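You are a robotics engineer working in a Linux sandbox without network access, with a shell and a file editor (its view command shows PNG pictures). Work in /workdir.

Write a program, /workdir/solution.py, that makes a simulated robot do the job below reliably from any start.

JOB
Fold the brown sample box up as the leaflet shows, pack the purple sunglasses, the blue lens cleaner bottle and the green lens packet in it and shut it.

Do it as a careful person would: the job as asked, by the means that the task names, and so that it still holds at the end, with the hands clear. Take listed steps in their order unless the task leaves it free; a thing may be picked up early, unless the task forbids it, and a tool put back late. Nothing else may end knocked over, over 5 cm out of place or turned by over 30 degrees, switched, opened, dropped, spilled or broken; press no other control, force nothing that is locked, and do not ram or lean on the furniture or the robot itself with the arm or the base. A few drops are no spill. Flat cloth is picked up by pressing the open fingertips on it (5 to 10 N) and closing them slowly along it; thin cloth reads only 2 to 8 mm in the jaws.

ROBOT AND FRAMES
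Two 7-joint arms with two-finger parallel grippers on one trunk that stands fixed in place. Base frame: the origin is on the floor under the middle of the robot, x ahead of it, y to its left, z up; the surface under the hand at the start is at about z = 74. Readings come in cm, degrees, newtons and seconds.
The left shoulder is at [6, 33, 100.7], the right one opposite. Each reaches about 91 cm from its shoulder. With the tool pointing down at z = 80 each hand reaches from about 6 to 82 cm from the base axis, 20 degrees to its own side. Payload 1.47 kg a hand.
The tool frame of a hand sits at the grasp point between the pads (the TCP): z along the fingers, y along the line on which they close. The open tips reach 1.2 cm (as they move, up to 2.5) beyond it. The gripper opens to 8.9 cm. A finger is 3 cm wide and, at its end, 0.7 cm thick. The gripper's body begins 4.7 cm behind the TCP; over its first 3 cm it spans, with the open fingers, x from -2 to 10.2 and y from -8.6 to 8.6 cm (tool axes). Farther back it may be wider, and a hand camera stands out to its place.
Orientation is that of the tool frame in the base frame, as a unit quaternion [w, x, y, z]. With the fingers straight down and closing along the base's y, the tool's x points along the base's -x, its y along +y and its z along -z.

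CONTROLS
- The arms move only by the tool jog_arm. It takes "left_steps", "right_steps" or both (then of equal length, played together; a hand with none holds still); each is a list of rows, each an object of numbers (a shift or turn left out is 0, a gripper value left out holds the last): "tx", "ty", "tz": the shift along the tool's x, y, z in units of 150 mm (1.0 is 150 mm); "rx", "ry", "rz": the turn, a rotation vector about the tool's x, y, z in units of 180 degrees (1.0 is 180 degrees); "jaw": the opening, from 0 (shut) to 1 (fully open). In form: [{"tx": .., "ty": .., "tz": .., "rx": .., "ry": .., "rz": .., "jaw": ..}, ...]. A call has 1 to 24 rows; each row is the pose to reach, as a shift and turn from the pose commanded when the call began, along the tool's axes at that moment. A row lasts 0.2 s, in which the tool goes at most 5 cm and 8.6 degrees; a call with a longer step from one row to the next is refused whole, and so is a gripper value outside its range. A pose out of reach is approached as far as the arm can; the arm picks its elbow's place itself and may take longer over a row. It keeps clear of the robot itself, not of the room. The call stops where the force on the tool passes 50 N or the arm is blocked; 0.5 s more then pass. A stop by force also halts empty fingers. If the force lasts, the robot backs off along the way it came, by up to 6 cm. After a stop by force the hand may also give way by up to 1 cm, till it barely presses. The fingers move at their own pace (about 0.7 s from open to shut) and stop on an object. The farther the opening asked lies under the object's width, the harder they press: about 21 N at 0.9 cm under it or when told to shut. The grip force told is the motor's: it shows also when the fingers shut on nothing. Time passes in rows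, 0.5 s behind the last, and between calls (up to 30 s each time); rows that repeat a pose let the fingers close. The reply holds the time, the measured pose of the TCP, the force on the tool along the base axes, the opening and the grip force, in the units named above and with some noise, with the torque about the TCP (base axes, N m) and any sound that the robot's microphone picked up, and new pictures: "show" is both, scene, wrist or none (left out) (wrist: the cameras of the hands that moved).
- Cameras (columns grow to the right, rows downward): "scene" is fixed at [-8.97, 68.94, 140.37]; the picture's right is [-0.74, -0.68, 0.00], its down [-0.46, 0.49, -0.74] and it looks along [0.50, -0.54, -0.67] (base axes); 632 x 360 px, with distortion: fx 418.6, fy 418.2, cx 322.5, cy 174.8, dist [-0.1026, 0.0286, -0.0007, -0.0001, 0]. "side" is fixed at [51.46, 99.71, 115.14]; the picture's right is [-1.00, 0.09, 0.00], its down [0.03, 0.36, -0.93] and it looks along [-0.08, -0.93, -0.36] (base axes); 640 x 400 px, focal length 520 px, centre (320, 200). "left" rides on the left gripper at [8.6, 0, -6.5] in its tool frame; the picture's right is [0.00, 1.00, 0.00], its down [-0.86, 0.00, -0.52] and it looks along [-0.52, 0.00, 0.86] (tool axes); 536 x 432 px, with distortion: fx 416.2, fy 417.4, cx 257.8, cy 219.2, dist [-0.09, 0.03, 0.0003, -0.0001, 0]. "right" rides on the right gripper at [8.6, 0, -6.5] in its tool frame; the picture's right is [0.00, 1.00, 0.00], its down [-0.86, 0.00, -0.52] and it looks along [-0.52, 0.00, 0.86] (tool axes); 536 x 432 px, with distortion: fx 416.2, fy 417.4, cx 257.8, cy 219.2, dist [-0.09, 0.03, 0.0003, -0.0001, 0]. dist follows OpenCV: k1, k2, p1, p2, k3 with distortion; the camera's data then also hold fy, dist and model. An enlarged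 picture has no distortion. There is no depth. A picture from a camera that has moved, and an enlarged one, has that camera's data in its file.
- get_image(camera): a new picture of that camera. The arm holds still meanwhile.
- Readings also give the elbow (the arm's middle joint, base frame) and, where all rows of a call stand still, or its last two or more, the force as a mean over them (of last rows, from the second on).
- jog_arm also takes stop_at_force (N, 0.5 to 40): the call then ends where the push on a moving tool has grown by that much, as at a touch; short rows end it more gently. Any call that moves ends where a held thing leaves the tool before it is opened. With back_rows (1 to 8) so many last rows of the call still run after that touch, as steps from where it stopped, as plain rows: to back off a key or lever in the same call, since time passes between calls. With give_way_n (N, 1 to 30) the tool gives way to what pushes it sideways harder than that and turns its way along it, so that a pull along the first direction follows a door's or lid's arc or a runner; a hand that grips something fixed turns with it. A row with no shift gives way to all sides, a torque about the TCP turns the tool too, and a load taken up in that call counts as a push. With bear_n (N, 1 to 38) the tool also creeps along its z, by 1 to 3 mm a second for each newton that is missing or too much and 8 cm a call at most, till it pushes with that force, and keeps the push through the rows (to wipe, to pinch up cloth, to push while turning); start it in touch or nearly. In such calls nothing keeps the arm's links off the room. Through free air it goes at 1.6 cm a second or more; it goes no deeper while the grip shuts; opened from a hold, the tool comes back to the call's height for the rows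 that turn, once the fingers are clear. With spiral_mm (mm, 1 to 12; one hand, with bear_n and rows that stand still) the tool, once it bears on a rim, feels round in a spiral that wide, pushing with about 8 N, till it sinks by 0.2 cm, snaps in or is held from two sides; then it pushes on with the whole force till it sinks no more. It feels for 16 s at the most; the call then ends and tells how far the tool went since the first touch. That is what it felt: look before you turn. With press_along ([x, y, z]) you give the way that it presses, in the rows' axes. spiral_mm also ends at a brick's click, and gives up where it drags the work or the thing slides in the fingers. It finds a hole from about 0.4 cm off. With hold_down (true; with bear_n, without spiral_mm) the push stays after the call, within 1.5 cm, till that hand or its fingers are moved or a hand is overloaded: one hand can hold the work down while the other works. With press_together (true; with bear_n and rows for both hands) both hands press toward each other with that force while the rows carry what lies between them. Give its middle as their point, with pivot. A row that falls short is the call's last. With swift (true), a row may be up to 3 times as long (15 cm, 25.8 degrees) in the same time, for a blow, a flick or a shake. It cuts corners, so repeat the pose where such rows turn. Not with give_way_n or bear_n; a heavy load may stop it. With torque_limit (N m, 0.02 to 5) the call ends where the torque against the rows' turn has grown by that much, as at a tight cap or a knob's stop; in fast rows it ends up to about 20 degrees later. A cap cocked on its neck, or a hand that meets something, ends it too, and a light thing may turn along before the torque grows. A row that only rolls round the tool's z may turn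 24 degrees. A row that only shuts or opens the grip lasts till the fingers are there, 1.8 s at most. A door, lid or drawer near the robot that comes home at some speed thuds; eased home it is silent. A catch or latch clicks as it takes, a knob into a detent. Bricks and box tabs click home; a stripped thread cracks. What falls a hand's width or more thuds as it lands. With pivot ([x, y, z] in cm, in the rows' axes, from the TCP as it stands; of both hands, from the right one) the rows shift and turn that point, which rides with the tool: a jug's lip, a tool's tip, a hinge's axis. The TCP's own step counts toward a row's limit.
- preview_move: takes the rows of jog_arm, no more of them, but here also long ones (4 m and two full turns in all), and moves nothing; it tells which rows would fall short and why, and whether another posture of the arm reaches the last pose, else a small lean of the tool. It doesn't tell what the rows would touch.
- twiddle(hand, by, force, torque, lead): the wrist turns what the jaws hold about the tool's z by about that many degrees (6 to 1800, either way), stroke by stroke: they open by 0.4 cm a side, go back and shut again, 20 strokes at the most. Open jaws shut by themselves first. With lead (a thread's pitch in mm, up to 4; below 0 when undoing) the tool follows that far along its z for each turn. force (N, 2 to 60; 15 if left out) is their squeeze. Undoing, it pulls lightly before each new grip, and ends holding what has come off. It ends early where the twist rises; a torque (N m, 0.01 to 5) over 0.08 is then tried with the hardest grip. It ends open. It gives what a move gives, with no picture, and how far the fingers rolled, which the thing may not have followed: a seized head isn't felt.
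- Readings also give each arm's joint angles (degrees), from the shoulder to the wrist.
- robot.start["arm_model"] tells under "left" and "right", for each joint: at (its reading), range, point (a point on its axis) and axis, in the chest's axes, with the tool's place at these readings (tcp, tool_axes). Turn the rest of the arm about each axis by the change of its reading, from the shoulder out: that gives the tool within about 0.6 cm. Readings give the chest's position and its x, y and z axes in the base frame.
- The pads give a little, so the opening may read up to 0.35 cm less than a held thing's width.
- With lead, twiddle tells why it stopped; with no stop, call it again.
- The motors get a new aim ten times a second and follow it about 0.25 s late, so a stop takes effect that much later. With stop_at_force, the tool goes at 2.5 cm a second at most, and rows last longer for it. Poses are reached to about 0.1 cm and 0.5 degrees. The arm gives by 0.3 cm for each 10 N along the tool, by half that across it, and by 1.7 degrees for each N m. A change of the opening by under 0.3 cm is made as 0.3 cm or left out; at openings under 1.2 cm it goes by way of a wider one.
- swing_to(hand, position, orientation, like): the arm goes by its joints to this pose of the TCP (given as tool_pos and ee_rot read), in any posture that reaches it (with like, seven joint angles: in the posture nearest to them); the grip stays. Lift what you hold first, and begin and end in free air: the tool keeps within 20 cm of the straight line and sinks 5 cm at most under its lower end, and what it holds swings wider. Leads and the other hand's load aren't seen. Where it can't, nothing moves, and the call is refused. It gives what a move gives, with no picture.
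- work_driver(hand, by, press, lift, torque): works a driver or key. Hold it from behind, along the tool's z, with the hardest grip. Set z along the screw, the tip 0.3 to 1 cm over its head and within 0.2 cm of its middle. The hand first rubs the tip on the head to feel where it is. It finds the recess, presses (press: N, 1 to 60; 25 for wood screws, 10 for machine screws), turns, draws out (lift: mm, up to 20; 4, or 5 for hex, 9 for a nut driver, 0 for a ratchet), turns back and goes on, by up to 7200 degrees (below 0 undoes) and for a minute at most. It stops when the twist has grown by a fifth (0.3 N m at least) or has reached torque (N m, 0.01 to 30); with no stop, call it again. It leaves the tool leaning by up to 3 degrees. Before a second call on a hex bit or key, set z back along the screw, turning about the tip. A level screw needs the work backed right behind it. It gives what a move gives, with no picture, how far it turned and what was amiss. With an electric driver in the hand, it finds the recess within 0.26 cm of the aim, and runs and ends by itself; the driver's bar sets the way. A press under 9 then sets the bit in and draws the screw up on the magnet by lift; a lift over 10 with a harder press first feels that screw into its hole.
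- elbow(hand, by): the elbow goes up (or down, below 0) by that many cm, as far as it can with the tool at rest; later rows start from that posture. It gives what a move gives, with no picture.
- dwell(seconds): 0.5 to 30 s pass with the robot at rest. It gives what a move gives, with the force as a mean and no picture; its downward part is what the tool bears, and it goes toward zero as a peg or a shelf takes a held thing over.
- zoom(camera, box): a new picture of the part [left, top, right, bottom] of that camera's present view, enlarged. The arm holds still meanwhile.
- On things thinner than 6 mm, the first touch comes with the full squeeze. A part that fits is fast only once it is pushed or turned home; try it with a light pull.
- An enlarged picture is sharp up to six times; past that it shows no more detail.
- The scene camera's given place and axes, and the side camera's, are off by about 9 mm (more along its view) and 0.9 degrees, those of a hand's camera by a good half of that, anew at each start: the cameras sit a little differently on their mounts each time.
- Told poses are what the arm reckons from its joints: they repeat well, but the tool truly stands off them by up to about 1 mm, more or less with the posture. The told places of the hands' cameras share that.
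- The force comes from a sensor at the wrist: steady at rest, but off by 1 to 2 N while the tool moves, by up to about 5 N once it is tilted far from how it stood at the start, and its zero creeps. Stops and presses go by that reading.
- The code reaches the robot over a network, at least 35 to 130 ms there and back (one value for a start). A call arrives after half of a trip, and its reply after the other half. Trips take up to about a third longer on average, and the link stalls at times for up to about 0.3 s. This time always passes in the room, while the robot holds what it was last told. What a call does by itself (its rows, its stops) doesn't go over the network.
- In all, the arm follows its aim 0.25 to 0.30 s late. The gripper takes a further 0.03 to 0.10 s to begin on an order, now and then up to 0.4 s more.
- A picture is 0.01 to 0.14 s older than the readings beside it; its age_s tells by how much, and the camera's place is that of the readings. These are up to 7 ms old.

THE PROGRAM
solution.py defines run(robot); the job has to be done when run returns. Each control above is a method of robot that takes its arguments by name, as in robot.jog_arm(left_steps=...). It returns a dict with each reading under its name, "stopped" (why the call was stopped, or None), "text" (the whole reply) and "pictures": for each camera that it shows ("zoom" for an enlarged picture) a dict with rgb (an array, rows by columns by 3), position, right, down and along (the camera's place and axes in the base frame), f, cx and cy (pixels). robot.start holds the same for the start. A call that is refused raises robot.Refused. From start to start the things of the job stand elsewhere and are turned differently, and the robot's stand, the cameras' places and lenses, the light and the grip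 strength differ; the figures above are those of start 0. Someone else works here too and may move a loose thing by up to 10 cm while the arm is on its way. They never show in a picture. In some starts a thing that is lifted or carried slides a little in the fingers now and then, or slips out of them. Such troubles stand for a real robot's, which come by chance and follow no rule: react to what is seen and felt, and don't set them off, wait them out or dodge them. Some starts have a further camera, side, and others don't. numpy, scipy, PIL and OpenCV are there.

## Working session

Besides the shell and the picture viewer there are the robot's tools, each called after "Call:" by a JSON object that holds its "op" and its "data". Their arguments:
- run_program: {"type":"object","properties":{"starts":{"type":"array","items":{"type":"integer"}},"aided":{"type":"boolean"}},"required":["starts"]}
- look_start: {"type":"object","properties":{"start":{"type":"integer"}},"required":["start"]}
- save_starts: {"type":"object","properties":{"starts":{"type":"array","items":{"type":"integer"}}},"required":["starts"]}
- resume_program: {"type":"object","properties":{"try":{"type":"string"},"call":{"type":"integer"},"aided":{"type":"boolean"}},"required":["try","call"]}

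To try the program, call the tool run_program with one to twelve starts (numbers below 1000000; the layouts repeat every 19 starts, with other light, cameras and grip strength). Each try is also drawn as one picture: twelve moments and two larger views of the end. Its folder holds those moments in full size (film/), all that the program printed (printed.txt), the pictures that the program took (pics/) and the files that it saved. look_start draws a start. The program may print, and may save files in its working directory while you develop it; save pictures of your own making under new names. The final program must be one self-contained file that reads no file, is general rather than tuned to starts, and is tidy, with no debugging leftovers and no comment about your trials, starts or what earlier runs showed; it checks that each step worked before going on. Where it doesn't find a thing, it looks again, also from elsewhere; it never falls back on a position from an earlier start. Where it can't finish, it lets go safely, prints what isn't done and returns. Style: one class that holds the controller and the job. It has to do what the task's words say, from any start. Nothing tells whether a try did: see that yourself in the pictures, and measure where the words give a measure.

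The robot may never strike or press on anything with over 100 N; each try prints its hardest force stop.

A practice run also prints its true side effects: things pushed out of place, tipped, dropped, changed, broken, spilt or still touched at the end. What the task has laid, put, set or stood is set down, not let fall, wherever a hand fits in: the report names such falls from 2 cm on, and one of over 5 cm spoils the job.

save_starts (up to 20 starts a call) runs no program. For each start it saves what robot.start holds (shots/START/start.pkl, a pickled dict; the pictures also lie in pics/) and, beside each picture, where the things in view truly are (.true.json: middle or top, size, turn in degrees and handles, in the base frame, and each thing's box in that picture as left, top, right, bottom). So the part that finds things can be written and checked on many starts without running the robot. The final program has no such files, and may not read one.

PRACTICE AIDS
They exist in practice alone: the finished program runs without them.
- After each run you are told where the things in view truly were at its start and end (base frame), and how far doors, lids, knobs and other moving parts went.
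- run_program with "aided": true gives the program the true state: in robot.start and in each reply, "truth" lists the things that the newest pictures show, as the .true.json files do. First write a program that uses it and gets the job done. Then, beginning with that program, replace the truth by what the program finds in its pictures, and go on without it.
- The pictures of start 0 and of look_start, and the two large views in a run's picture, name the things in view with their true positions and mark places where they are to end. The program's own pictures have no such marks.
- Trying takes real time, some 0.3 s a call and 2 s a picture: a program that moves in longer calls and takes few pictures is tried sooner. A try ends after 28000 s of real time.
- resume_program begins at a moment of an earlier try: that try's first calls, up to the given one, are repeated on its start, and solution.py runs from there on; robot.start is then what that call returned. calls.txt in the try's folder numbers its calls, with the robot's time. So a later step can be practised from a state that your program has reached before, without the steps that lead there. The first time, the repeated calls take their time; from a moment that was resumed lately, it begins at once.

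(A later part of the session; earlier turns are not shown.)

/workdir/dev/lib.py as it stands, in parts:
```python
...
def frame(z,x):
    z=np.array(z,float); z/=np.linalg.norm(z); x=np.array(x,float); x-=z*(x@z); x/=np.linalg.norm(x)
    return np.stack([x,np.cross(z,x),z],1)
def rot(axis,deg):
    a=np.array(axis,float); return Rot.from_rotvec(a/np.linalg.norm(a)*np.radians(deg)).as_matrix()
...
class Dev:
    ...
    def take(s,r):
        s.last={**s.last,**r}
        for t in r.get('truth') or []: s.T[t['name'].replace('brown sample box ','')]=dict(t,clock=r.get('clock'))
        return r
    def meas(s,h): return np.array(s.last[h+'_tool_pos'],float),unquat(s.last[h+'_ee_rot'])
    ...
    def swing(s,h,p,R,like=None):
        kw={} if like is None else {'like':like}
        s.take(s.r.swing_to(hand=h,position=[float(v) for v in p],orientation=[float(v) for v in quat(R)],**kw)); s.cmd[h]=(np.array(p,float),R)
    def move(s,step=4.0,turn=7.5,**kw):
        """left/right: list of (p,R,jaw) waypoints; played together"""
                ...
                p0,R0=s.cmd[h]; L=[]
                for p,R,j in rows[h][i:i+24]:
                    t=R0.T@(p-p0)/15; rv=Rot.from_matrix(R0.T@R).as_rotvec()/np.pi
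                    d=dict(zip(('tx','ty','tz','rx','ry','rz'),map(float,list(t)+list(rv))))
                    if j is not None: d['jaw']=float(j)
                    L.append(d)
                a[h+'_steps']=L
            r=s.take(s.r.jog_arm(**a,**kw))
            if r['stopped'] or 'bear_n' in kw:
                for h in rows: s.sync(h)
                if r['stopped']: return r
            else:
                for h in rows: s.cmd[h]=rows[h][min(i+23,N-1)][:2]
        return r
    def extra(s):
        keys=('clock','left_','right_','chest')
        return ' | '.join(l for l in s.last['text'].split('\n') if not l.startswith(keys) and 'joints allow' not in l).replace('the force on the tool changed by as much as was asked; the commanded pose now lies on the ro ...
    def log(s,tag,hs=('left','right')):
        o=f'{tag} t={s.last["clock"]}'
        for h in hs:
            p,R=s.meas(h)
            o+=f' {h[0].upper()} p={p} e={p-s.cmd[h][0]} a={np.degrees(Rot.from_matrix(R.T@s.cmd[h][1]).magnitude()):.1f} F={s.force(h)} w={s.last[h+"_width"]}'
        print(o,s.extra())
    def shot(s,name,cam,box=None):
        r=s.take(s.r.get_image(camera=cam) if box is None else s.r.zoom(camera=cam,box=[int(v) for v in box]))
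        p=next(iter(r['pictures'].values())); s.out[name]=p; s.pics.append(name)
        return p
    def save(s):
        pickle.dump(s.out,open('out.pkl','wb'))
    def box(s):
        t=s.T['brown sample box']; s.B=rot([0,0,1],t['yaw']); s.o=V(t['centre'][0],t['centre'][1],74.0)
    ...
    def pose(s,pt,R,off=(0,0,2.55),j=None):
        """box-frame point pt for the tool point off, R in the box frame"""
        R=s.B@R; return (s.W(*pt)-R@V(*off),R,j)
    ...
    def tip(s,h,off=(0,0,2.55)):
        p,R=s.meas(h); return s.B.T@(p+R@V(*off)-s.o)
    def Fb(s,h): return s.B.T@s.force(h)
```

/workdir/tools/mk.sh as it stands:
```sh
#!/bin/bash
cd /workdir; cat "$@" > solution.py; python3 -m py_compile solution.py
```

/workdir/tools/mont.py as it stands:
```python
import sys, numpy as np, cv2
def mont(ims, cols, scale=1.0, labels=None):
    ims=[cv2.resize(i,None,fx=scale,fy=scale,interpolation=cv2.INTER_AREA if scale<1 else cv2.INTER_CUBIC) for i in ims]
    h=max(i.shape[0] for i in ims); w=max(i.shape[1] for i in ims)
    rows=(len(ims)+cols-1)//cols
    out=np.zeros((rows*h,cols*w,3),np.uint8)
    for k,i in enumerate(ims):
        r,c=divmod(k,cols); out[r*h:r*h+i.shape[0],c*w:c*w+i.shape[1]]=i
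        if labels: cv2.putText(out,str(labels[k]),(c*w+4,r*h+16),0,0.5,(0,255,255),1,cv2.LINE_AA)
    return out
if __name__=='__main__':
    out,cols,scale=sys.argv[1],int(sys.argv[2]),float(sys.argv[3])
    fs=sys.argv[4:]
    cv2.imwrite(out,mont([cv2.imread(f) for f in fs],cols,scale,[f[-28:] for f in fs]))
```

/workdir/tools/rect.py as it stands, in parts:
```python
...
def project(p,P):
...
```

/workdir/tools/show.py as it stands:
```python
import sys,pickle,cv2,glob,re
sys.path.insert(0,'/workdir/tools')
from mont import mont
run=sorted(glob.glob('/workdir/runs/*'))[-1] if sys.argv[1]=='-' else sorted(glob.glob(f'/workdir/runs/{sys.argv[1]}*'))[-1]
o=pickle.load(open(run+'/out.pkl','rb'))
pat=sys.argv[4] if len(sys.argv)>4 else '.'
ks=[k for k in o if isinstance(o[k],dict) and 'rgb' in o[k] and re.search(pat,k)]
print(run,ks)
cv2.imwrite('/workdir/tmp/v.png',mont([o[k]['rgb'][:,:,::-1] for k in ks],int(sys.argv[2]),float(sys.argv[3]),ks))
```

```bash
cd /workdir; cat > dev/e3.py <<'E'
def run(robot):
    d=Dev(robot); d.box()
    D=frame([0,0,-1],[0,-1,0])
    RL=rot([0,1,0],-12)@D
    d.move(left=d.pose((-6.5,0,8),RL,j=0),right=d.pose((15,0,8),D,j=0))
    d.move(left=d.pose((-6.5,0,1),RL,j=0))
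    d.move(left=[d.pose((-6.5,0,0.5),RL)]*6,bear_n=25,hold_down=True)
    R,off,j=rot([0,1,0],4)@D,(0,-3.54,1.94),0.8
    d.box()
    d.move(right=[d.pose((14.2,0,3),R,off,j)]*3)
    d.move(right=d.pose((14.2,0,0.6),R,off)); f0=d.Fb('right')
    d.move(right=d.pose((14.2,0,-1),R,off),step=0.2,stop_at_force=2); z=d.tip('right',off)[2]; print('table',d.tip('right',off))
    def pr(tag): print(tag,d.tip('right',off)[::2],(d.Fb('right')-f0)[::2].round(1),d.T['right side']['now'],d.Fb('left').round(1),d.T['brown sample box']['centre'],d.T['brown sample box']['tilt'],d.extra())
    X=12.85
    d.move(right=d.pose((X,0,z),R,off),step=0.3); pr('push')
    for a in (4,8,12,16,22,30,40):
        t=np.radians(a)
        d.move(right=d.pose((X-4.5*(1-np.cos(t))+0.3*np.sin(t),0,z+3.8*np.sin(t)),R,off)); pr(a)
    d.shot('a','scene',[250,130,430,260])
    R=rot([0,1,0],10)@D; off=(0,-2.64,2.32)
    for X in (12,11,10,9.5,9,8.3,7.6):
        d.move(right=d.pose((X,0,2.3),R,off,0.6),step=1); pr(X)
        d.move(right=d.pose((13,0,1.0),R,off),step=1.5); pr('     back')
    d.shot('b','scene',[250,130,430,260])
    d.take(robot.dwell(seconds=10)); pr('10s')
    d.take(robot.dwell(seconds=30)); pr('40s')
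    d.save()
E
tools/mk.sh dev/lib.py dev/e3.py
```

```text
(no output)
```

Call:
{"op": "run_program", "data": {"starts": [7], "aided": true}}

```text
start 7: the program ran to its end; ended at 76 s after 32 calls; force stops 0; side effects: sample box is still touched; picture: runs/011_start7/film.png
truly, at the start (base frame, cm): brown sample box middle [41.4, 15.5, 74.1], turned -92.0 degrees; purple sunglasses middle [33.6, -15.5, 76.3], turned 104.0 degrees; brown sample box inside top [41.6, 15.5, 74.3], turned -92.0 degrees; blue lens cleaner bottle middle [42.9, -17.9, 75.6], turned 108.0 degrees; green lens packet middle [40.9, -9.7, 75.4], turned 99.0 degrees; goods tray middle [38.4, -14.4, 74.5], turned 104.0 degrees; brown sample box left side middle [41.7, 26.9, 74.1], turned to 0.0 degrees (shut 90.0, open 0.0); brown sample box back wall middle [51.1, 15.3, 74.1], turned to -0.0 degrees (shut 90.0, open 0.0); brown sample box front wall middle [31.7, 15.8, 74.1], turned to -0.0 degrees (shut 90.0, open 0.0); brown sample box left back ear middle [51.3, 26.6, 74.1], turned to 0.0 degrees (shut 90.0, open 0.0); brown sample box left front ear middle [31.8, 27.2, 74.1], turned to -0.0 degrees (shut 90.0, open 0.0); brown sample box wall top middle [29.1, 15.9, 74.1], turned to -0.0 degrees (shut 90.0, open 0.0); brown sample box right side middle [41.1, 4.1, 74.1], turned to 0.0 degrees (shut 90.0, open 0.0); brown sample box inner wall middle [26.6, 16.0, 74.1], turned to 0.0 degrees (shut 90.0, open 0.0); brown sample box right back ear middle [50.7, 3.9, 74.1], turned to 0.0 degrees (shut 90.0, open 0.0); brown sample box right front ear middle [31.1, 4.4, 74.1], turned to -0.0 degrees (shut 90.0, open 0.0)
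truly, at the end (base frame, cm): brown sample box middle [41.8, 15.6, 74.1], turned -92.0 degrees; purple sunglasses middle [33.6, -15.5, 76.3], turned 104.0 degrees; brown sample box inside top [42.0, 15.6, 74.3], turned -92.0 degrees; blue lens cleaner bottle middle [42.9, -17.9, 75.6], turned 108.0 degrees; green lens packet middle [40.9, -9.7, 75.4], turned 99.0 degrees; brown sample box right side middle [41.3, 4.3, 74.5], turned to 8.7 degrees (shut 90.0, open 0.0); brown sample box left side middle [42.2, 27.1, 74.2], turned to 0.0 degrees (shut 90.0, open 0.0); brown sample box right front ear middle [31.4, 4.7, 74.5], turned to 0.0 degrees (shut 90.0, open 0.0); brown sample box right back ear middle [51.0, 3.9, 74.5], turned to 0.0 degrees (shut 90.0, open 0.0); brown sample box left back ear middle [51.8, 26.7, 74.2], turned to 0.1 degrees (shut 90.0, open 0.0); brown sample box left front ear middle [32.3, 27.4, 74.2], turned to 0.0 degrees (shut 90.0, open 0.0); brown sample box back wall middle [51.5, 15.3, 74.2], turned to 0.0 degrees (shut 90.0, open 0.0); brown sample box front wall middle [32.1, 16.0, 74.2], turned to 0.1 degrees (shut 90.0, open 0.0); brown sample box wall top middle [29.5, 16.1, 74.2], turned to -0.0 degrees (shut 90.0, open 0.0); brown sample box inner wall middle [27.0, 16.2, 74.2], turned to -0.0 degrees (shut 90.0, open 0.0); goods tray middle [38.4, -14.4, 74.5], turned 104.0 degrees
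truly, parts that move: brown sample box left side turns from 90 (shut) to 0 (open) degrees: 0 at the start, 0 to 0 on the way, 0 at the end; brown sample box back wall turns from 90 (shut) to 0 (open) degrees: -0 at the start, -0 to -0 on the way, 0 at the end; brown sample box front wall turns from 90 (shut) to 0 (open) degrees: -0 at the start, -0 to 0.1 on the way, 0.1 at the end; brown sample box left back ear turns from 90 (shut) to 0 (open) degrees: 0 at the start, 0 to 0.1 on the way, 0.1 at the end; brown sample box left front ear turns from 90 (shut) to 0 (open) degrees: -0 at the start, -0 to -0 on the way, 0 at the end; brown sample box wall top turns from 90 (shut) to 0 (open) degrees: -0 at the start, -0 to -0 on the way, -0 at the end; brown sample box right side turns from 90 (shut) to 0 (open) degrees: 0 at the start, 0 to 30.9 on the way, 8.7 at the end; brown sample box inner wall turns from 90 (shut) to 0 (open) degrees: 0 at the start, 0 to 0 on the way, -0 at the end
table [14.19 -0.03 -0.05]
push [13.45 -0.12] [10.4  3.4] -0.0 [-3.8 -8.2 27.5] [41.5, 15.5, 74.1] 0 
4 [13.45 -0.1 ] [8.9 0.1] 0.2 [-3.8 -6.6 22.9] [41.6, 15.5, 74.1] 0 
8 [13.44  0.16] [ 8.7 -0.2] 3.5 [-4.  -6.3 23.2] [41.6, 15.5, 74.1] 0 
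12 [13.41  0.37] [ 8.2 -0.6] 6.2 [-4.2 -6.3 22.9] [41.6, 15.5, 74.1] 0 
16 [13.38  0.71] [ 8.1 -0.7] 10.3 [-5.4 -7.7 26.3] [41.6, 15.5, 74.1] 0 
22 [13.27  1.05] [ 9.1 -1.5] 14.6 [-5.4 -6.1 23.1] [41.6, 15.5, 74.2] 0 
30 [13.09  1.51] [ 9.2 -0.6] 21.2 [-5.4 -6.2 22.8] [41.6, 15.5, 74.1] 0 
40 [12.72  2.16] [11.2  1.9] 30.6 [-4.9 -6.2 25. ] [41.6, 15.6, 74.1] 0 
12 [12.02  2.3 ] [-0.4 -0.2] 9.7 [-6.1 -5.3 25.3] [41.7, 15.8, 74.1] 0 
     back [13.12  0.94] [-0.4  0.4] 9.7 [-7.6 -4.8 24.7] [41.7, 15.8, 74.1] 0 
11 [11.06  2.3 ] [-0.5  0.8] 9.7 [-6.9 -4.4 24.5] [41.7, 15.8, 74.1] 0 
     back [13.02  1.  ] [-0.8  0.9] 9.6 [-7.5 -4.4 24.6] [41.7, 15.8, 74.1] 0 
10 [10.03  2.3 ] [-0.4  0.4] 9.6 [-6.7 -4.3 24.1] [41.7, 15.8, 74.1] 0 
     back [13.07  0.99] [-0.6  0.1] 9.6 [-7.  -4.3 24.5] [41.7, 15.8, 74.1] 0 
9.5 [9.53 2.31] [-0.4  0.4] 9.6 [-6.4 -4.1 23.9] [41.7, 15.8, 74.1] 0 
     back [13.05  0.98] [-0.7  0.3] 9.5 [-6.5 -4.  24.1] [41.7, 15.8, 74.1] 0 
9 [9.05 2.23] [-0.7  0.1] 9.4 [-5.9 -4.  24.5] [41.7, 15.8, 74.1] 0 
     back [13.08  0.95] [-0.8  0.4] 9.0 [-6.4 -3.8 24.1] [41.7, 15.8, 74.1] 0 
8.3 [8.35 2.28] [-0.3  0.2] 9.0 [-5.7 -3.5 23.7] [41.7, 15.8, 74.1] 0 
     back [13.02  0.99] [-0.4  0.4] 9.0 [-5.8 -3.6 23.5] [41.7, 15.8, 74.1] 0 
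7.6 [7.68 2.21] [-0.6  0.3] 9.0 [-5.4 -3.1 22.6] [41.7, 15.8, 74.1] 0 
     back [13.02  0.98] [-0.3  0.4] 8.7 [-5.6 -3.3 23.6] [41.7, 15.7, 74.1] 0 
10s [13.03  0.98] [-0.6  0.4] 8.7 [-4.1 -2.8 23. ] [41.7, 15.7, 74.1] 0 
40s [13.02  0.98] [-0.6  0.4] 8.7 [-2.  -3.  25.6] [41.8, 15.6, 74.1] 0
```

```bash
cd /workdir
cat > dev/e4.py <<'E'
def run(robot):
    d=Dev(robot)
    R=frame([-0.3,-0.75,-0.6],[0,0,-1])
    R=frame([-0.35,-0.9,-0.1],[0,0,-1])
    d.swing('left',[45,12,108],R); d.log('a'); print(d.last['left_joint angles'])
    d.shot('a','left')
    d.swing('left',[65,-5,112],frame([-0.1,-0.9,-0.2],[0.4,0,-1])); d.log('b')
    d.shot('b','left')
    d.save()
E
tools/mk.sh dev/lib.py dev/e4.py
```

```text
(no output)
```

Call:
{"op": "run_program", "data": {"starts": [0]}}

```text
start 0: the program ran to its end; ended at 7 s after 4 calls; force stops 0; side effects: none; picture: runs/012_start0/film.png
truly, at the start (base frame, cm): brown sample box middle [40.6, 20.2, 74.1], turned 11.0 degrees; purple sunglasses middle [34.0, -14.5, 76.3], turned 34.0 degrees; brown sample box inside top [40.5, 20.3, 74.3], turned 11.0 degrees; blue lens cleaner bottle middle [34.9, -24.1, 75.6], turned 38.0 degrees; green lens packet middle [42.0, -19.4, 75.4], turned 29.0 degrees; purple sunglasses inner arm middle [33.2, -13.9, 75.2], turned to -0.0 degrees (shut 0.0, open 86.0); purple sunglasses outer arm middle [33.7, -13.6, 74.8], turned to 0.6 degrees (shut 0.0, open 86.0); goods tray middle [36.7, -18.7, 74.5], turned 34.0 degrees; brown sample box back wall middle [38.7, 29.7, 74.1], turned to -0.0 degrees (shut 90.0, open 0.0); brown sample box front wall middle [42.4, 10.7, 74.1], turned to -0.0 degrees (shut 90.0, open 0.0); brown sample box right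 side middle [51.8, 22.4, 74.1], turned to 0.0 degrees (shut 90.0, open 0.0); brown sample box left side middle [29.4, 18.0, 74.1], turned to 0.0 degrees (shut 90.0, open 0.0); brown sample box wall top middle [42.9, 8.1, 74.1], turned to -0.0 degrees (shut 90.0, open 0.0); brown sample box right back ear middle [49.9, 31.8, 74.1], turned to 0.0 degrees (shut 90.0, open 0.0); brown sample box right front ear middle [53.7, 12.6, 74.1], turned to -0.0 degrees (shut 90.0, open 0.0); brown sample box inner wall middle [43.4, 5.6, 74.1], turned to 0.0 degrees (shut 90.0, open 0.0)
truly, at the end (base frame, cm): brown sample box middle [40.6, 20.2, 74.1], turned 11.0 degrees; purple sunglasses middle [34.0, -14.5, 76.3], turned 34.0 degrees; brown sample box inside top [40.5, 20.3, 74.3], turned 11.0 degrees; blue lens cleaner bottle middle [34.9, -24.1, 75.6], turned 38.0 degrees; green lens packet middle [42.0, -19.4, 75.4], turned 29.0 degrees; purple sunglasses inner arm middle [33.2, -13.9, 75.2], turned to -0.0 degrees (shut 0.0, open 86.0); purple sunglasses outer arm middle [33.7, -13.6, 74.8], turned to 0.6 degrees (shut 0.0, open 86.0); goods tray middle [36.7, -18.7, 74.5], turned 34.0 degrees; box leaflet middle [81.5, 7.2, 87.3], turned -71.0 degrees; brown sample box inner wall middle [43.4, 5.6, 74.1], turned to 0.0 degrees (shut 90.0, open 0.0); brown sample box left front ear middle [31.3, 8.2, 74.1], turned to -0.0 degrees (shut 90.0, open 0.0); brown sample box wall top middle [42.9, 8.1, 74.1], turned to -0.0 degrees (shut 90.0, open 0.0); brown sample box front wall middle [42.4, 10.7, 74.1], turned to -0.0 degrees (shut 90.0, open 0.0); brown sample box right front ear middle [53.7, 12.6, 74.1], turned to -0.0 degrees (shut 90.0, open 0.0)
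truly, parts that move: purple sunglasses inner arm turns from 0 (shut) to 86 (open) degrees: -0 at the start, -0 to -0 on the way, -0 at the end; purple sunglasses outer arm turns from 0 (shut) to 86 (open) degrees: 0.6 at the start, 0.6 to 0.6 on the way, 0.6 at the end; brown sample box back wall turns from 90 (shut) to 0 (open) degrees: -0 at the start, -0 to -0 on the way, -0 at the end; brown sample box front wall turns from 90 (shut) to 0 (open) degrees: -0 at the start, -0 to -0 on the way, -0 at the end; brown sample box right side turns from 90 (shut) to 0 (open) degrees: 0 at the start, 0 to 0 on the way, 0 at the end; brown sample box left side turns from 90 (shut) to 0 (open) degrees: 0 at the start, 0 to 0 on the way, 0 at the end; brown sample box wall top turns from 90 (shut) to 0 (open) degrees: -0 at the start, -0 to -0 on the way, -0 at the end; brown sample box right back ear turns from 90 (shut) to 0 (open) degrees: 0 at the start, 0 to 0 on the way, 0 at the end
a t=4.8 L p=[ 44.99  11.98 108.05] e=[-0.01 -0.02  0.05] a=0.2 F=[ 0.1  0.  -0.1] w=8.88 R p=[ 36.34 -14.37 107.82] e=[0.01 0.01 0.  ] a=0.0 F=[0.3 0.1 0.1] w=8.88 
[-4.3, 9.2, -0.5, 115.9, 69.6, 107.2, 50.3]
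b t=6.6 L p=[ 65.04  -5.03 112.02] e=[ 0.04 -0.03  0.02] a=0.3 F=[ 0.2  0.1 -0.3] w=8.88 R p=[ 36.33 -14.4  107.82] e=[ 0.   -0.02  0.  ] a=0.0 F=[0.3 0.1 0.1] w=8.88
```

```bash
cd /workdir; python3 tools/show.py 012 2 1.2
```

```text
/workdir/runs/012_start0 ['a', 'b']
```

View /workdir/tmp/v.png

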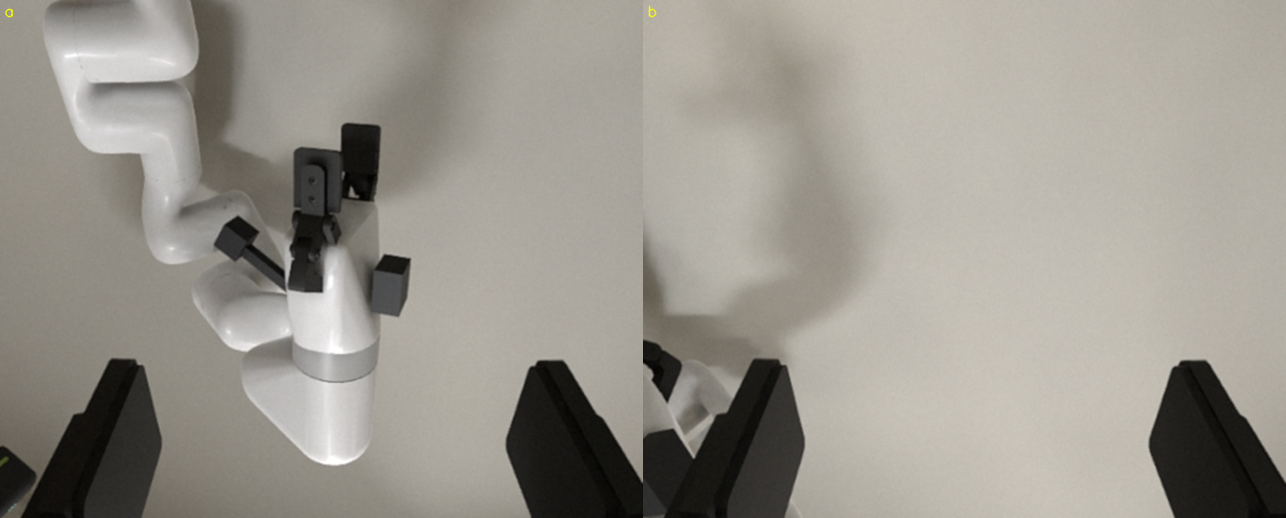

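```bash
cd /workdir
cat > tools/kin.py <<'E'
import numpy as np, pickle
from scipy.spatial.transform import Rotation as Rot
CHEST=np.array([0,0,100.7])
def axrot(a,t):
    K=np.array([[0,-a[2],a[1]],[a[2],0,-a[0]],[-a[1],a[0],0]]); return np.eye(3)+np.sin(t)*K+(1-np.cos(t))*K@K
class Arm:
    def __init__(s,m):
        s.at=np.array(m['at']); s.rng=np.array(m['range']); s.pt=np.array(m['point'])+CHEST; s.ax=np.array(m['axis']); s.ax/=np.linalg.norm(s.ax,axis=1)[:,None]
        s.tcp=np.array(m['tcp'])+CHEST; s.R=Rot.from_matrix(np.array(m['tool_axes']).T).as_matrix()
    def fk(s,q):
        R=np.eye(3); t=np.zeros(3); P=[];A=[]
        for i in range(7):
            P.append(R@s.pt[i]+t); A.append(R@s.ax[i])
            Ri=axrot(s.ax[i],np.radians(q[i]-s.at[i])); t=t+R@(s.pt[i]-Ri@s.pt[i]); R=R@Ri
        return R@s.tcp+t,R@s.R,np.array(P),np.array(A)
    def jac(s,q):
        p,R,P,A=s.fk(q); return np.vstack([np.cross(A,p-P).T,A.T*20])*np.pi/180,p,R
    def ik(s,p,R,q,n=60):
        q=np.array(q,float)
        for _ in range(n):
            J,p0,R0=s.jac(q); e=np.r_[p-p0,20*Rot.from_matrix(R@R0.T).as_rotvec()]
            if np.abs(e).max()<0.01: break
            dq=J.T@np.linalg.solve(J@J.T+1e-3*np.eye(6),e); dq*=min(1,15/np.abs(dq).max()); q=np.clip(q+dq,s.rng[:,0],s.rng[:,1])
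        return q,np.abs(e).max()
def capsules(arm,q,side,width=8.9):
    p,R,P,A=arm.fk(q)
    sg=-1 if side=='left' else -1
    a2=A[1]*sg; a4=A[3]*sg; up=(P[2]-P[1]); fo=A[4]*np.sign(A[4]@(P[4]-P[3]))
    fa=P[4]-fo*20
    T=lambda *v:p+R@np.array(v,float)
    k=5.2+3.4*width/8.9
    C=[('base',P[0]-[0,0,26],P[0],5.5),('sh',P[1],P[1]+7*a2,5),('up1',P[1]+7*a2,P[1]+7*a2+up*0.35,5),('up2',P[1]+up*0.45+3*a2,P[2]-up*0.1,5.5),
       ('elb',P[3]-3*a4,P[3]+7*a4,4.8),('fo1',P[3]+7*a4,fa+4*a4-fo*5,4.5),('fo2',fa-fo*3,P[4],4.5),('w',P[5]-4*A[5],P[5]+4*A[5],4.3),('w2',P[5],T(0,0,-21),4.5),('w3',T(0,0,-24),T(0,0,-14),4.2),
       ('body',T(0,-2.6,-7),T(0,2.6,-7),2.8),('body2',T(0,-2,-11),T(0,2,-11),3.5),('kn',T(0,-k+1.3,-4.5),T(0,k-1.3,-4.5),1.4),('bb',T(-4.3,0,-8.5),T(-4.3,0,-11),1.8),('cam',T(8.8,0,-6.8),T(8.8,0,-6.8),2.0),('stalk',T(3,0,-11),T(8,0,-7.5),0.8)]
    for sg in (1,-1):
        C.append(('f',T(0,sg*(width/2+0.5),-2),T(0,sg*(width/2+0.5),1.3),1.3))
    return C
E
python3 - <<'E'
import sys,pickle,cv2,numpy as np
sys.path.insert(0,'tools')
from kin import *; from rect import project; from mont import mont
ims=[]
for i,cam in [(6,'scene'),(12,'scene'),(15,'scene'),(2,'side')]:
    s=pickle.load(open(f'shots/{i}/start.pkl','rb')); p=s['pictures'][cam]; im=cv2.resize(p['rgb'][:,:,::-1],None,fx=1.4,fy=1.4)
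    for h in ('left','right'):
        a=Arm(s['arm_model'][h])
        for n,A,B,r in capsules(a,s[h+'_joint angles'],h):
            for c in np.linspace(A,B,3):
                uv=project(p,c)*1.4; z=(c-p['position'])@p['along']
                if z>5: cv2.circle(im,tuple(int(v) for v in uv),int(r*p['f']/z*1.4),(0,0,255) if h=='left' else (255,0,0),1)
    ims.append(im)
cv2.imwrite('tmp/a.png',mont(ims,2))
E
```

```text
(no output)
```

View /workdir/tmp/a.png

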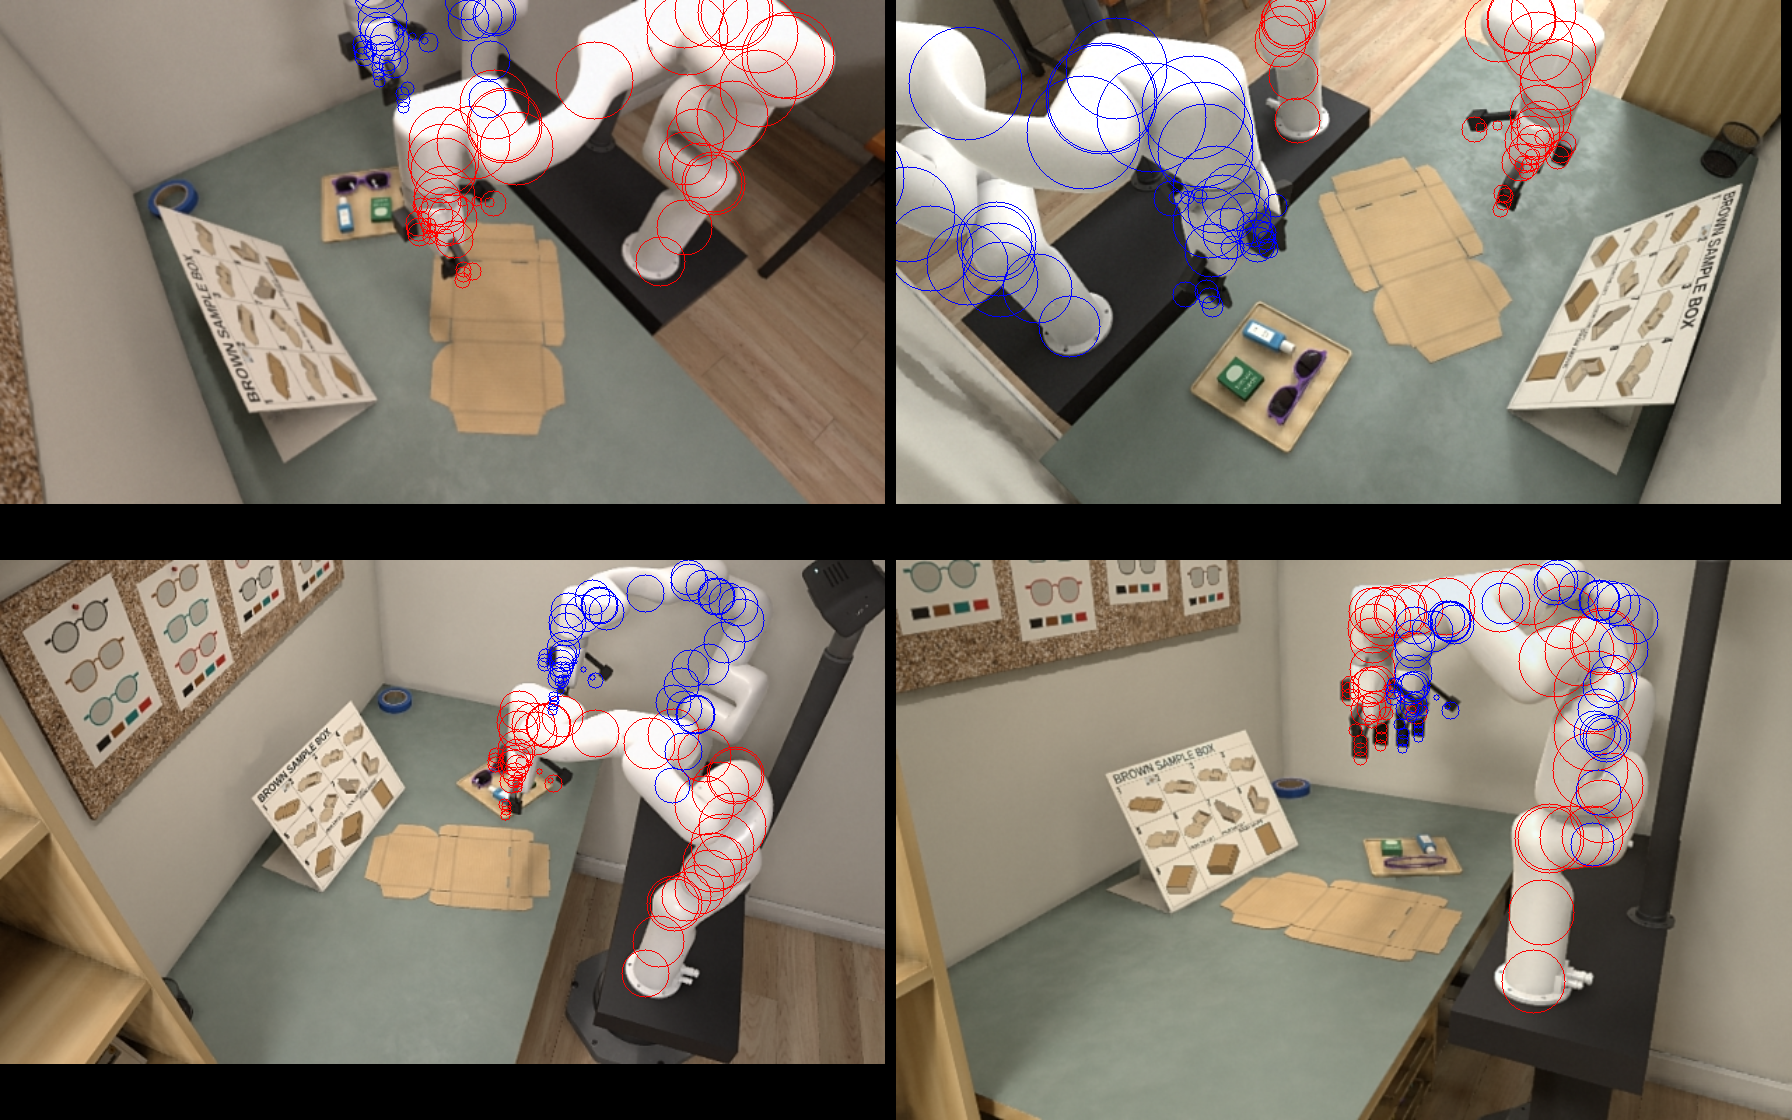

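```bash
cd /workdir; python3 - <<'E'
s=open('tools/kin.py').read()
s=s.replace("a2=A[1]*sg;","a2=A[1]*(1 if side=='left' else 1);").replace("P[5]-4*A[5],P[5]+4*A[5]","P[5]-6*A[5],P[5]+4*A[5]")
open('tools/kin.py','w').write(s)
s=open('dev/lib.py').read()
s=s.replace("s.last={**s.last,**r}\n","s.last={**s.last,**r}\n        s.out.setdefault('log',[]).append({k:v for k,v in r.items() if k not in ('pictures','arm_model')})\n")
s=s.replace("""            if r['stopped'] or 'bear_n' in kw:""","""            if s.extra() and not r['stopped']: print('   !!',s.extra()[:300])
            if r['stopped'] and 'stop_at_force' not in kw: print('   !!STOP',s.extra()[:300])
            if r['stopped'] or 'bear_n' in kw or 'short' in r['text']:""")
s+='''
EXT=([0,0.81,1.79,3.61,5.29,7.08,8.88],[2.48,2.54,2.56,2.48,2.27,1.89,1.22])
def ext(w): return float(np.interp(w,*EXT))
'''
open('dev/lib.py','w').write(s)
E
cat > dev/e5.py <<'E'
def run(robot):
    d=Dev(robot); d.box()
    D=frame([0,0,-1],[0,-1,0])
    RL=rot([0,1,0],-12)@D
    d.move(left=d.pose((-6.5,0,8),RL,j=0),right=d.pose((15,0,8),D,j=0))
    d.move(left=d.pose((-6.5,0,1),RL,j=0))
    d.move(left=[d.pose((-6.5,0,0.5),RL)]*6,bear_n=25,hold_down=True)
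    def G(X,z,w,tilt): return d.pose((X,0,z),rot([0,1,0],tilt)@D,(0,-w/2,ext(w)),w/8.88)
    d.box()
    d.move(right=[G(14.2,3,7.08,4)]*3)
    d.move(right=G(14.2,0.6,7.08,4)); f0=d.Fb('right')
    d.move(right=G(14.2,-1,7.08,4),step=0.2,stop_at_force=2); off=(0,-3.54,ext(7.08)); z=d.tip('right',off)[2]; print('table',d.tip('right',off))
    def pr(tag): print(tag,(d.Fb('right')-f0)[::2].round(1),'T',(d.B.T@d.last['right_wrist_torque'])[1].round(2),d.T['right side']['now'],d.T['brown sample box']['centre'],d.T['brown sample box']['yaw'],d.T['brown sample box']['tilt'],d.last['right_width'])
    X=12.85
    d.move(right=G(X,z,7.08,4),step=0.3); pr('push')
    for aa in ((4,8,12,16,22,30),(40,50),(60,),(70,)):
        d.move(right=[G(X-4.0*(1-np.cos(np.radians(a)))+0.3*np.sin(np.radians(a)),z+3.6*np.sin(np.radians(a)),7.08,4) for a in aa]); pr(aa[-1])
    d.move(right=[G(10.2,2.8,7.08,4),G(10.0,1.5,7.08,4)],step=0.4); pr('down')
    d.move(right=G(10.5,1.3,3,0)); pr('narrow')
    d.move(left=d.pose((-8,0,6),RL)); d.move(left=d.pose((-22,0,14),RL))
    d.box()
    def P(a,w): 
        t=np.radians(a); return d.pose((9.12+1.1*np.cos(t),0,0.15+1.1*np.sin(t)),rot([0,1,0],90-a)@D,(0,0,2.5),w/8.88)
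    d.move(right=P(90,4)); pr('open')
    for a in (90,100,110,115,120,125,130):
        d.box()
        d.move(right=[P(90,0)]*3); pr('pinch')
        d.move(right=[P(b,0) for b in np.linspace(90,a,8)]); pr(f'  bend {a}')
        d.move(right=[P(b,0) for b in np.linspace(a,max(a-25,85),6)]); pr(f'  back')
        d.move(right=[P(max(a-25,85),4)]*3+[P(90,4)]); pr(f'  free')
    d.shot('b','scene',[250,130,430,260])
    d.take(robot.dwell(seconds=10)); pr('10s')
    d.take(robot.dwell(seconds=30)); pr('40s')
    d.save()
E
tools/mk.sh dev/lib.py dev/e5.py
```

```text
(no output)
```

Call:
{"op": "run_program", "data": {"starts": [7], "aided": true}}

```text
start 7: the program ran to its end; ended at 105 s after 47 calls; force stops 1, the hardest at 50 N; side effects: none; picture: runs/013_start7/film.png
truly, at the start (base frame, cm): brown sample box middle [41.4, 15.5, 74.1], turned -92.0 degrees; purple sunglasses middle [33.6, -15.5, 76.3], turned 104.0 degrees; brown sample box inside top [41.6, 15.5, 74.3], turned -92.0 degrees; blue lens cleaner bottle middle [42.9, -17.9, 75.6], turned 108.0 degrees; green lens packet middle [40.9, -9.7, 75.4], turned 99.0 degrees; goods tray middle [38.4, -14.4, 74.5], turned 104.0 degrees; brown sample box left side middle [41.7, 26.9, 74.1], turned to 0.0 degrees (shut 90.0, open 0.0); brown sample box back wall middle [51.1, 15.3, 74.1], turned to -0.0 degrees (shut 90.0, open 0.0); brown sample box front wall middle [31.7, 15.8, 74.1], turned to -0.0 degrees (shut 90.0, open 0.0); brown sample box left back ear middle [51.3, 26.6, 74.1], turned to 0.0 degrees (shut 90.0, open 0.0); brown sample box left front ear middle [31.8, 27.2, 74.1], turned to -0.0 degrees (shut 90.0, open 0.0); brown sample box wall top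 middle [29.1, 15.9, 74.1], turned to -0.0 degrees (shut 90.0, open 0.0); brown sample box right side middle [41.1, 4.1, 74.1], turned to 0.0 degrees (shut 90.0, open 0.0); brown sample box inner wall middle [26.6, 16.0, 74.1], turned to 0.0 degrees (shut 90.0, open 0.0); brown sample box right back ear middle [50.7, 3.9, 74.1], turned to 0.0 degrees (shut 90.0, open 0.0); brown sample box right front ear middle [31.1, 4.4, 74.1], turned to -0.0 degrees (shut 90.0, open 0.0)
truly, at the end (base frame, cm): brown sample box middle [41.9, 16.2, 74.2], turned -92.0 degrees; purple sunglasses middle [33.6, -15.5, 76.3], turned 104.0 degrees; brown sample box inside top [42.1, 16.2, 74.3], turned -92.0 degrees; blue lens cleaner bottle middle [42.9, -17.9, 75.6], turned 108.0 degrees; green lens packet middle [40.9, -9.7, 75.4], turned 99.0 degrees; brown sample box right side middle [41.6, 5.0, 75.0], turned to 22.8 degrees (shut 90.0, open 0.0); brown sample box right back ear middle [51.2, 4.7, 75.0], turned to 0.0 degrees (shut 90.0, open 0.0); brown sample box right front ear middle [31.7, 5.3, 75.0], turned to 0.0 degrees (shut 90.0, open 0.0); brown sample box front wall middle [32.2, 16.5, 74.2], turned to 0.1 degrees (shut 90.0, open 0.0); brown sample box back wall middle [51.6, 15.9, 74.1], turned to -0.0 degrees (shut 90.0, open 0.0); brown sample box wall top middle [29.7, 16.6, 74.2], turned to -0.0 degrees (shut 90.0, open 0.0); brown sample box inner wall middle [27.1, 16.7, 74.2], turned to -0.0 degrees (shut 90.0, open 0.0); brown sample box left side middle [42.3, 27.6, 74.2], turned to 0.1 degrees (shut 90.0, open 0.0); brown sample box right lid wing middle [60.7, 5.2, 74.2], turned to 0.0 degrees (shut 90.0, open 0.0); brown sample box lid middle [60.7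, 15.6, 74.1], turned to 0.0 degrees (shut 90.0, open 0.0); brown sample box left back ear middle [51.9, 27.3, 74.2], turned to 0.1 degrees (shut 90.0, open 0.0)
truly, parts that move: brown sample box left side turns from 90 (shut) to 0 (open) degrees: 0 at the start, 0 to 0.1 on the way, 0.1 at the end; brown sample box back wall turns from 90 (shut) to 0 (open) degrees: -0 at the start, -0 to -0 on the way, -0 at the end; brown sample box front wall turns from 90 (shut) to 0 (open) degrees: -0 at the start, -0 to 0.1 on the way, 0.1 at the end; brown sample box left back ear turns from 90 (shut) to 0 (open) degrees: 0 at the start, 0 to 0.1 on the way, 0.1 at the end; brown sample box left front ear turns from 90 (shut) to 0 (open) degrees: -0 at the start, -0 to 0.1 on the way, 0.1 at the end; brown sample box wall top turns from 90 (shut) to 0 (open) degrees: -0 at the start, -0 to -0 on the way, -0 at the end; brown sample box right side turns from 90 (shut) to 0 (open) degrees: 0 at the start, 0 to 62.3 on the way, 22.8 at the end; brown sample box inner wall turns from 90 (shut) to 0 (open) degrees: 0 at the start, 0 to 0 on the way, -0 at the end
.4] T -0.15 22.8 [41.9, 16.4, 74.2] -92.0 0 4.0
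   !! stops so far: 1, the hardest at 50 N
pinch [-0.7  0.3] T -0.15 22.8 [41.9, 16.4, 74.2] -92.0 0 0.0
   !! right hand out of reach, approached as far as the arm can: row 4 (row 4: joint 1 at its end (1 is at the shoulder); short by 0.3 cm and 4.0 degrees) | stops so far: 1, the hardest at 50 N
  bend 120 [-0.2 -0.2] T -0.08 22.8 [41.9, 16.4, 74.2] -92.0 0 0.0
   !! right hand out of reach, approached as far as the arm can: row 1 (row 1: joint 1 at its end (1 is at the shoulder); short by 0.4 cm and 7.0 degrees) | stops so far: 1, the hardest at 50 N
  back [-0.1 -0.1] T -0.07 22.8 [41.9, 16.4, 74.2] -92.0 0 0.0
   !! stops so far: 1, the hardest at 50 N
  free [-0.9  1.3] T -0.17 22.5 [41.9, 16.3, 74.1] -92.0 0 4.0
   !! stops so far: 1, the hardest at 50 N
pinch [-0.6  0.1] T -0.13 22.8 [41.9, 16.3, 74.2] -92.0 0 0.0
   !! right hand out of reach, approached as far as the arm can: row 4 (row 4: joint 1 at its end (1 is at the shoulder); short by 0.4 cm and 5.0 degrees) | stops so far: 1, the hardest at 50 N
  bend 125 [0.2 0.3] T -0.02 22.8 [41.9, 16.3, 74.2] -92.0 0 0.0
   !! right hand out of reach, approached as far as the arm can: row 1 (row 1: joint 1 at its end (1 is at the shoulder); short by 0.4 cm and 6.0 degrees) | stops so far: 1, the hardest at 50 N
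  back [0.1 0.3] T -0.03 22.8 [41.9, 16.3, 74.2] -92.0 0 0.0
   !! stops so far: 1, the hardest at 50 N
  free [-0.2  0.4] T -0.07 22.8 [41.9, 16.2, 74.2] -92.0 0 4.0
   !! stops so far: 1, the hardest at 50 N
pinch [-0.4  0.4] T -0.11 22.8 [41.9, 16.2, 74.2] -92.0 0 0.0
   !! right hand out of reach, approached as far as the arm can: row 4 (row 4: joint 1 at its end (1 is at the shoulder); short by 0.5 cm and 8.0 degrees) | stops so far: 1, the hardest at 50 N
  bend 130 [-0.1  0.5] T -0.05 22.8 [41.9, 16.2, 74.2] -92.0 0 0.0
   !! right hand out of reach, approached as far as the arm can: row 1 (row 1: joint 1 at its end (1 is at the shoulder); short by 0.4 cm and 6.0 degrees) | stops so far: 1, the hardest at 50 N
  back [-0.1  0.4] T -0.04 22.8 [41.9, 16.2, 74.2] -92.0 0 0.0
   !! right hand out of reach, approached as far as the arm can: row 1 (row 1: joint 1 at its end (1 is at the shoulder); short by 0.4 cm and 5.0 degrees) | stops so far: 1, the hardest at 50 N
  free [-0.3  0.4] T -0.07 22.8 [41.9, 16.2, 74.2] -92.0 0 4.0
10s [-0.2  0.4] T -0.06 22.8 [41.9, 16.2, 74.2] -92.0 0 4.0
40s [0.  0.3] T -0.04 22.8 [41.9, 16.2, 74.2] -92.0 0 4.0
```

```bash
cd /workdir; head -16 runs/013_start7/printed.txt | cut -c1-250; python3 - <<'E'
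import pickle
o=pickle.load(open('runs/013_start7/out.pkl','rb'))
for r in o['log'][:22]:
    if 'right_tool_pos' in r: print(r['clock'],r['right_tool_pos'],r['right_joint angles'],r['right_elbow'],r['left_joint angles'])
E
```

```text
table [14.28 -0.07  0.  ]
push [10.3  3.2] T -0.36 -0.0 [41.6, 15.6, 74.1] -92.0 0 7.33
30 [ 9.9 -0.7] T -0.23 19.7 [41.6, 15.6, 74.1] -92.0 0 7.28
50 [12.2  5. ] T -0.46 39.7 [41.6, 15.6, 74.1] -92.0 0 7.36
60 [12.2  8.5] T -0.61 50.3 [41.7, 15.6, 74.1] -92.0 0 7.44
70 [10.6 11.9] T -0.68 62.3 [41.7, 15.6, 74.1] -92.0 0 7.44
   !!STOP stops so far: 1, the hardest at 50 N | stopped in row 6 (left hand): the force on the tool passed its limit at 50 N (the readings are from after the stop); the commanded pose is now the measured one
down [ 0.6 -1.2] T 0.02 22.9 [42.1, 17.5, 74.1] -94.0 0 7.05
   !! stops so far: 1, the hardest at 50 N
narrow [-0.6  1.4] T -0.08 16.3 [42.1, 17.5, 74.1] -94.0 0 3.04
   !! stops so far: 1, the hardest at 50 N
   !! stops so far: 1, the hardest at 50 N
   !! stops so far: 1, the hardest at 50 N
open [-0.1  0.2] T -0.05 22.8 [42.1, 17.3, 74.1] -94.0 0 3.95
   !! stops so far: 1, the hardest at 50 N
pinch [-0.3  0.5] T -0.09 22.8 [42.1, 17.3, 74.1] -94.0 0 0.0
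0.0 [45.71, -20.22, 100.78] [96.7, -34.1, -64.4, 120.6, -31.2, 77.7, -135.9] [12.41, -46.9, 126.18] [38.9, -18.4, -15.3, 123.2, -5.0, 74.7, -154.4]
2.2 [40.82, 0.48, 84.55] [161.8, -27.4, -114.0, 122.0, -32.7, 50.9, -111.0] [22.11, -33.3, 125.69] [57.3, -11.6, -46.6, 149.3, 5.7, 36.9, -175.6]
3.3 [40.87, 0.46, 84.54] [161.8, -27.5, -114.0, 122.0, -32.8, 51.0, -111.0] [22.11, -33.3, 125.69] [117.8, -13.7, -108.9, 151.3, -2.4, 23.0, -171.8]
5.1 [40.82, 0.47, 84.57] [161.9, -27.5, -114.1, 121.9, -32.8, 51.0, -111.0] [22.18, -33.31, 125.71] [123.3, -15.6, -114.8, 150.9, -6.5, 21.5, -168.8]
6.5 [41.08, 4.72, 79.11] [169.7, -41.4, -119.3, 117.7, -47.2, 46.8, -100.4] [27.81, -32.28, 121.0] [123.3, -15.6, -114.9, 150.9, -6.5, 21.5, -168.8]
7.4 [41.12, 4.7, 76.75] [170.0, -46.1, -120.0, 117.1, -53.2, 46.6, -97.2] [29.38, -32.51, 119.09] [123.1, -15.6, -114.8, 150.9, -6.5, 21.4, -168.8]
9.0 [41.04, 4.64, 76.12] [170.5, -46.6, -120.8, 117.2, -54.1, 46.1, -96.6] [29.61, -32.4, 118.89] [123.2, -15.7, -114.8, 150.9, -6.5, 21.4, -168.8]
10.6 [41.25, 5.54, 76.01] [170.8, -50.2, -118.8, 114.5, -57.1, 49.8, -94.5] [30.6, -32.3, 117.5] [123.4, -15.7, -115.1, 150.8, -6.7, 21.4, -168.6]
12.4 [41.29, 5.83, 77.54] [169.9, -49.3, -116.8, 114.2, -55.6, 51.3, -95.2] [30.19, -32.49, 118.0] [123.4, -15.7, -115.1, 150.8, -6.8, 21.4, -168.6]
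13.4 [41.32, 6.68, 78.84] [170.8, -49.0, -115.6, 112.4, -54.2, 53.5, -95.5] [30.1, -32.1, 118.19] [123.4, -15.7, -115.1, 150.8, -6.8, 21.3, -168.6]
14.7 [41.38, 7.3, 79.4] [171.9, -49.1, -115.4, 110.9, -53.6, 54.9, -95.5] [30.1, -31.61, 118.2] [123.4, -15.7, -115.2, 150.8, -6.8, 21.3, -168.6]
15.5 [41.39, 8.05, 79.92] [173.0, -49.3, -115.2, 109.4, -53.1, 55.8, -95.5] [30.11, -31.2, 118.09] [123.4, -15.7, -115.2, 150.8, -6.9, 21.3, -168.6]
17.7 [41.52, 7.94, 79.01] [175.5, -50.4, -116.6, 107.4, -53.4, 58.6, -95.0] [30.4, -30.2, 117.6] [123.2, -15.5, -115.0, 150.7, -7.0, 21.5, -168.5]
19.2 [41.22, 6.6, 77.93] [173.3, -49.9, -116.9, 110.9, -55.3, 56.1, -94.4] [30.28, -31.09, 117.82] [123.2, -15.5, -115.0, 150.7, -7.0, 21.3, -168.4]
20.2 [41.27, 6.59, 77.93] [173.3, -49.9, -116.9, 110.8, -55.3, 56.2, -94.4] [30.28, -31.09, 117.82] [83.6, -19.3, -77.5, 149.9, -13.2, 33.7, -164.5]
22.0 [41.25, 6.6, 77.93] [173.3, -49.9, -116.9, 110.8, -55.3, 56.2, -94.4] [30.28, -31.09, 117.82] [63.9, -44.6, -71.2, 139.3, -34.0, 63.2, -165.6]
23.5 [41.54, 8.4, 77.88] [175.6, -53.7, -115.8, 106.7, -57.7, 59.3, -91.4] [31.2, -30.2, 116.21] [64.0, -44.5, -71.2, 139.3, -34.0, 63.2, -165.6]
25.5 [41.47, 8.29, 77.84] [175.4, -53.6, -115.7, 107.1, -57.8, 59.2, -91.3] [31.19, -30.31, 116.3] [64.0, -44.5, -71.2, 139.3, -34.0, 63.2, -165.6]
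27.7 [41.48, 8.29, 77.85] [175.4, -53.6, -115.7, 107.0, -57.8, 59.2, -91.3] [31.19, -30.31, 116.3] [64.0, -44.5, -71.2, 139.3, -34.0, 63.2, -165.6]
29.5 [41.44, 8.03, 77.92] [170.5, -53.4, -114.2, 111.7, -59.8, 52.9, -90.8] [31.31, -32.39, 116.41] [64.0, -44.5, -71.2, 139.3, -33.9, 63.2, -165.6]
31.3 [41.52, 8.29, 77.9] [175.0, -53.8, -115.4, 107.1, -57.9, 59.0, -91.3] [31.31, -30.51, 116.21] [64.0, -44.4, -71.2, 139.3, -34.0, 63.2, -165.5]
32.5 [41.53, 8.09, 77.93] [174.4, -53.8, -115.1, 107.6, -58.0, 59.0, -92.3] [31.3, -30.7, 116.2] [64.0, -44.5, -71.2, 139.3, -33.9, 63.2, -165.6]
```

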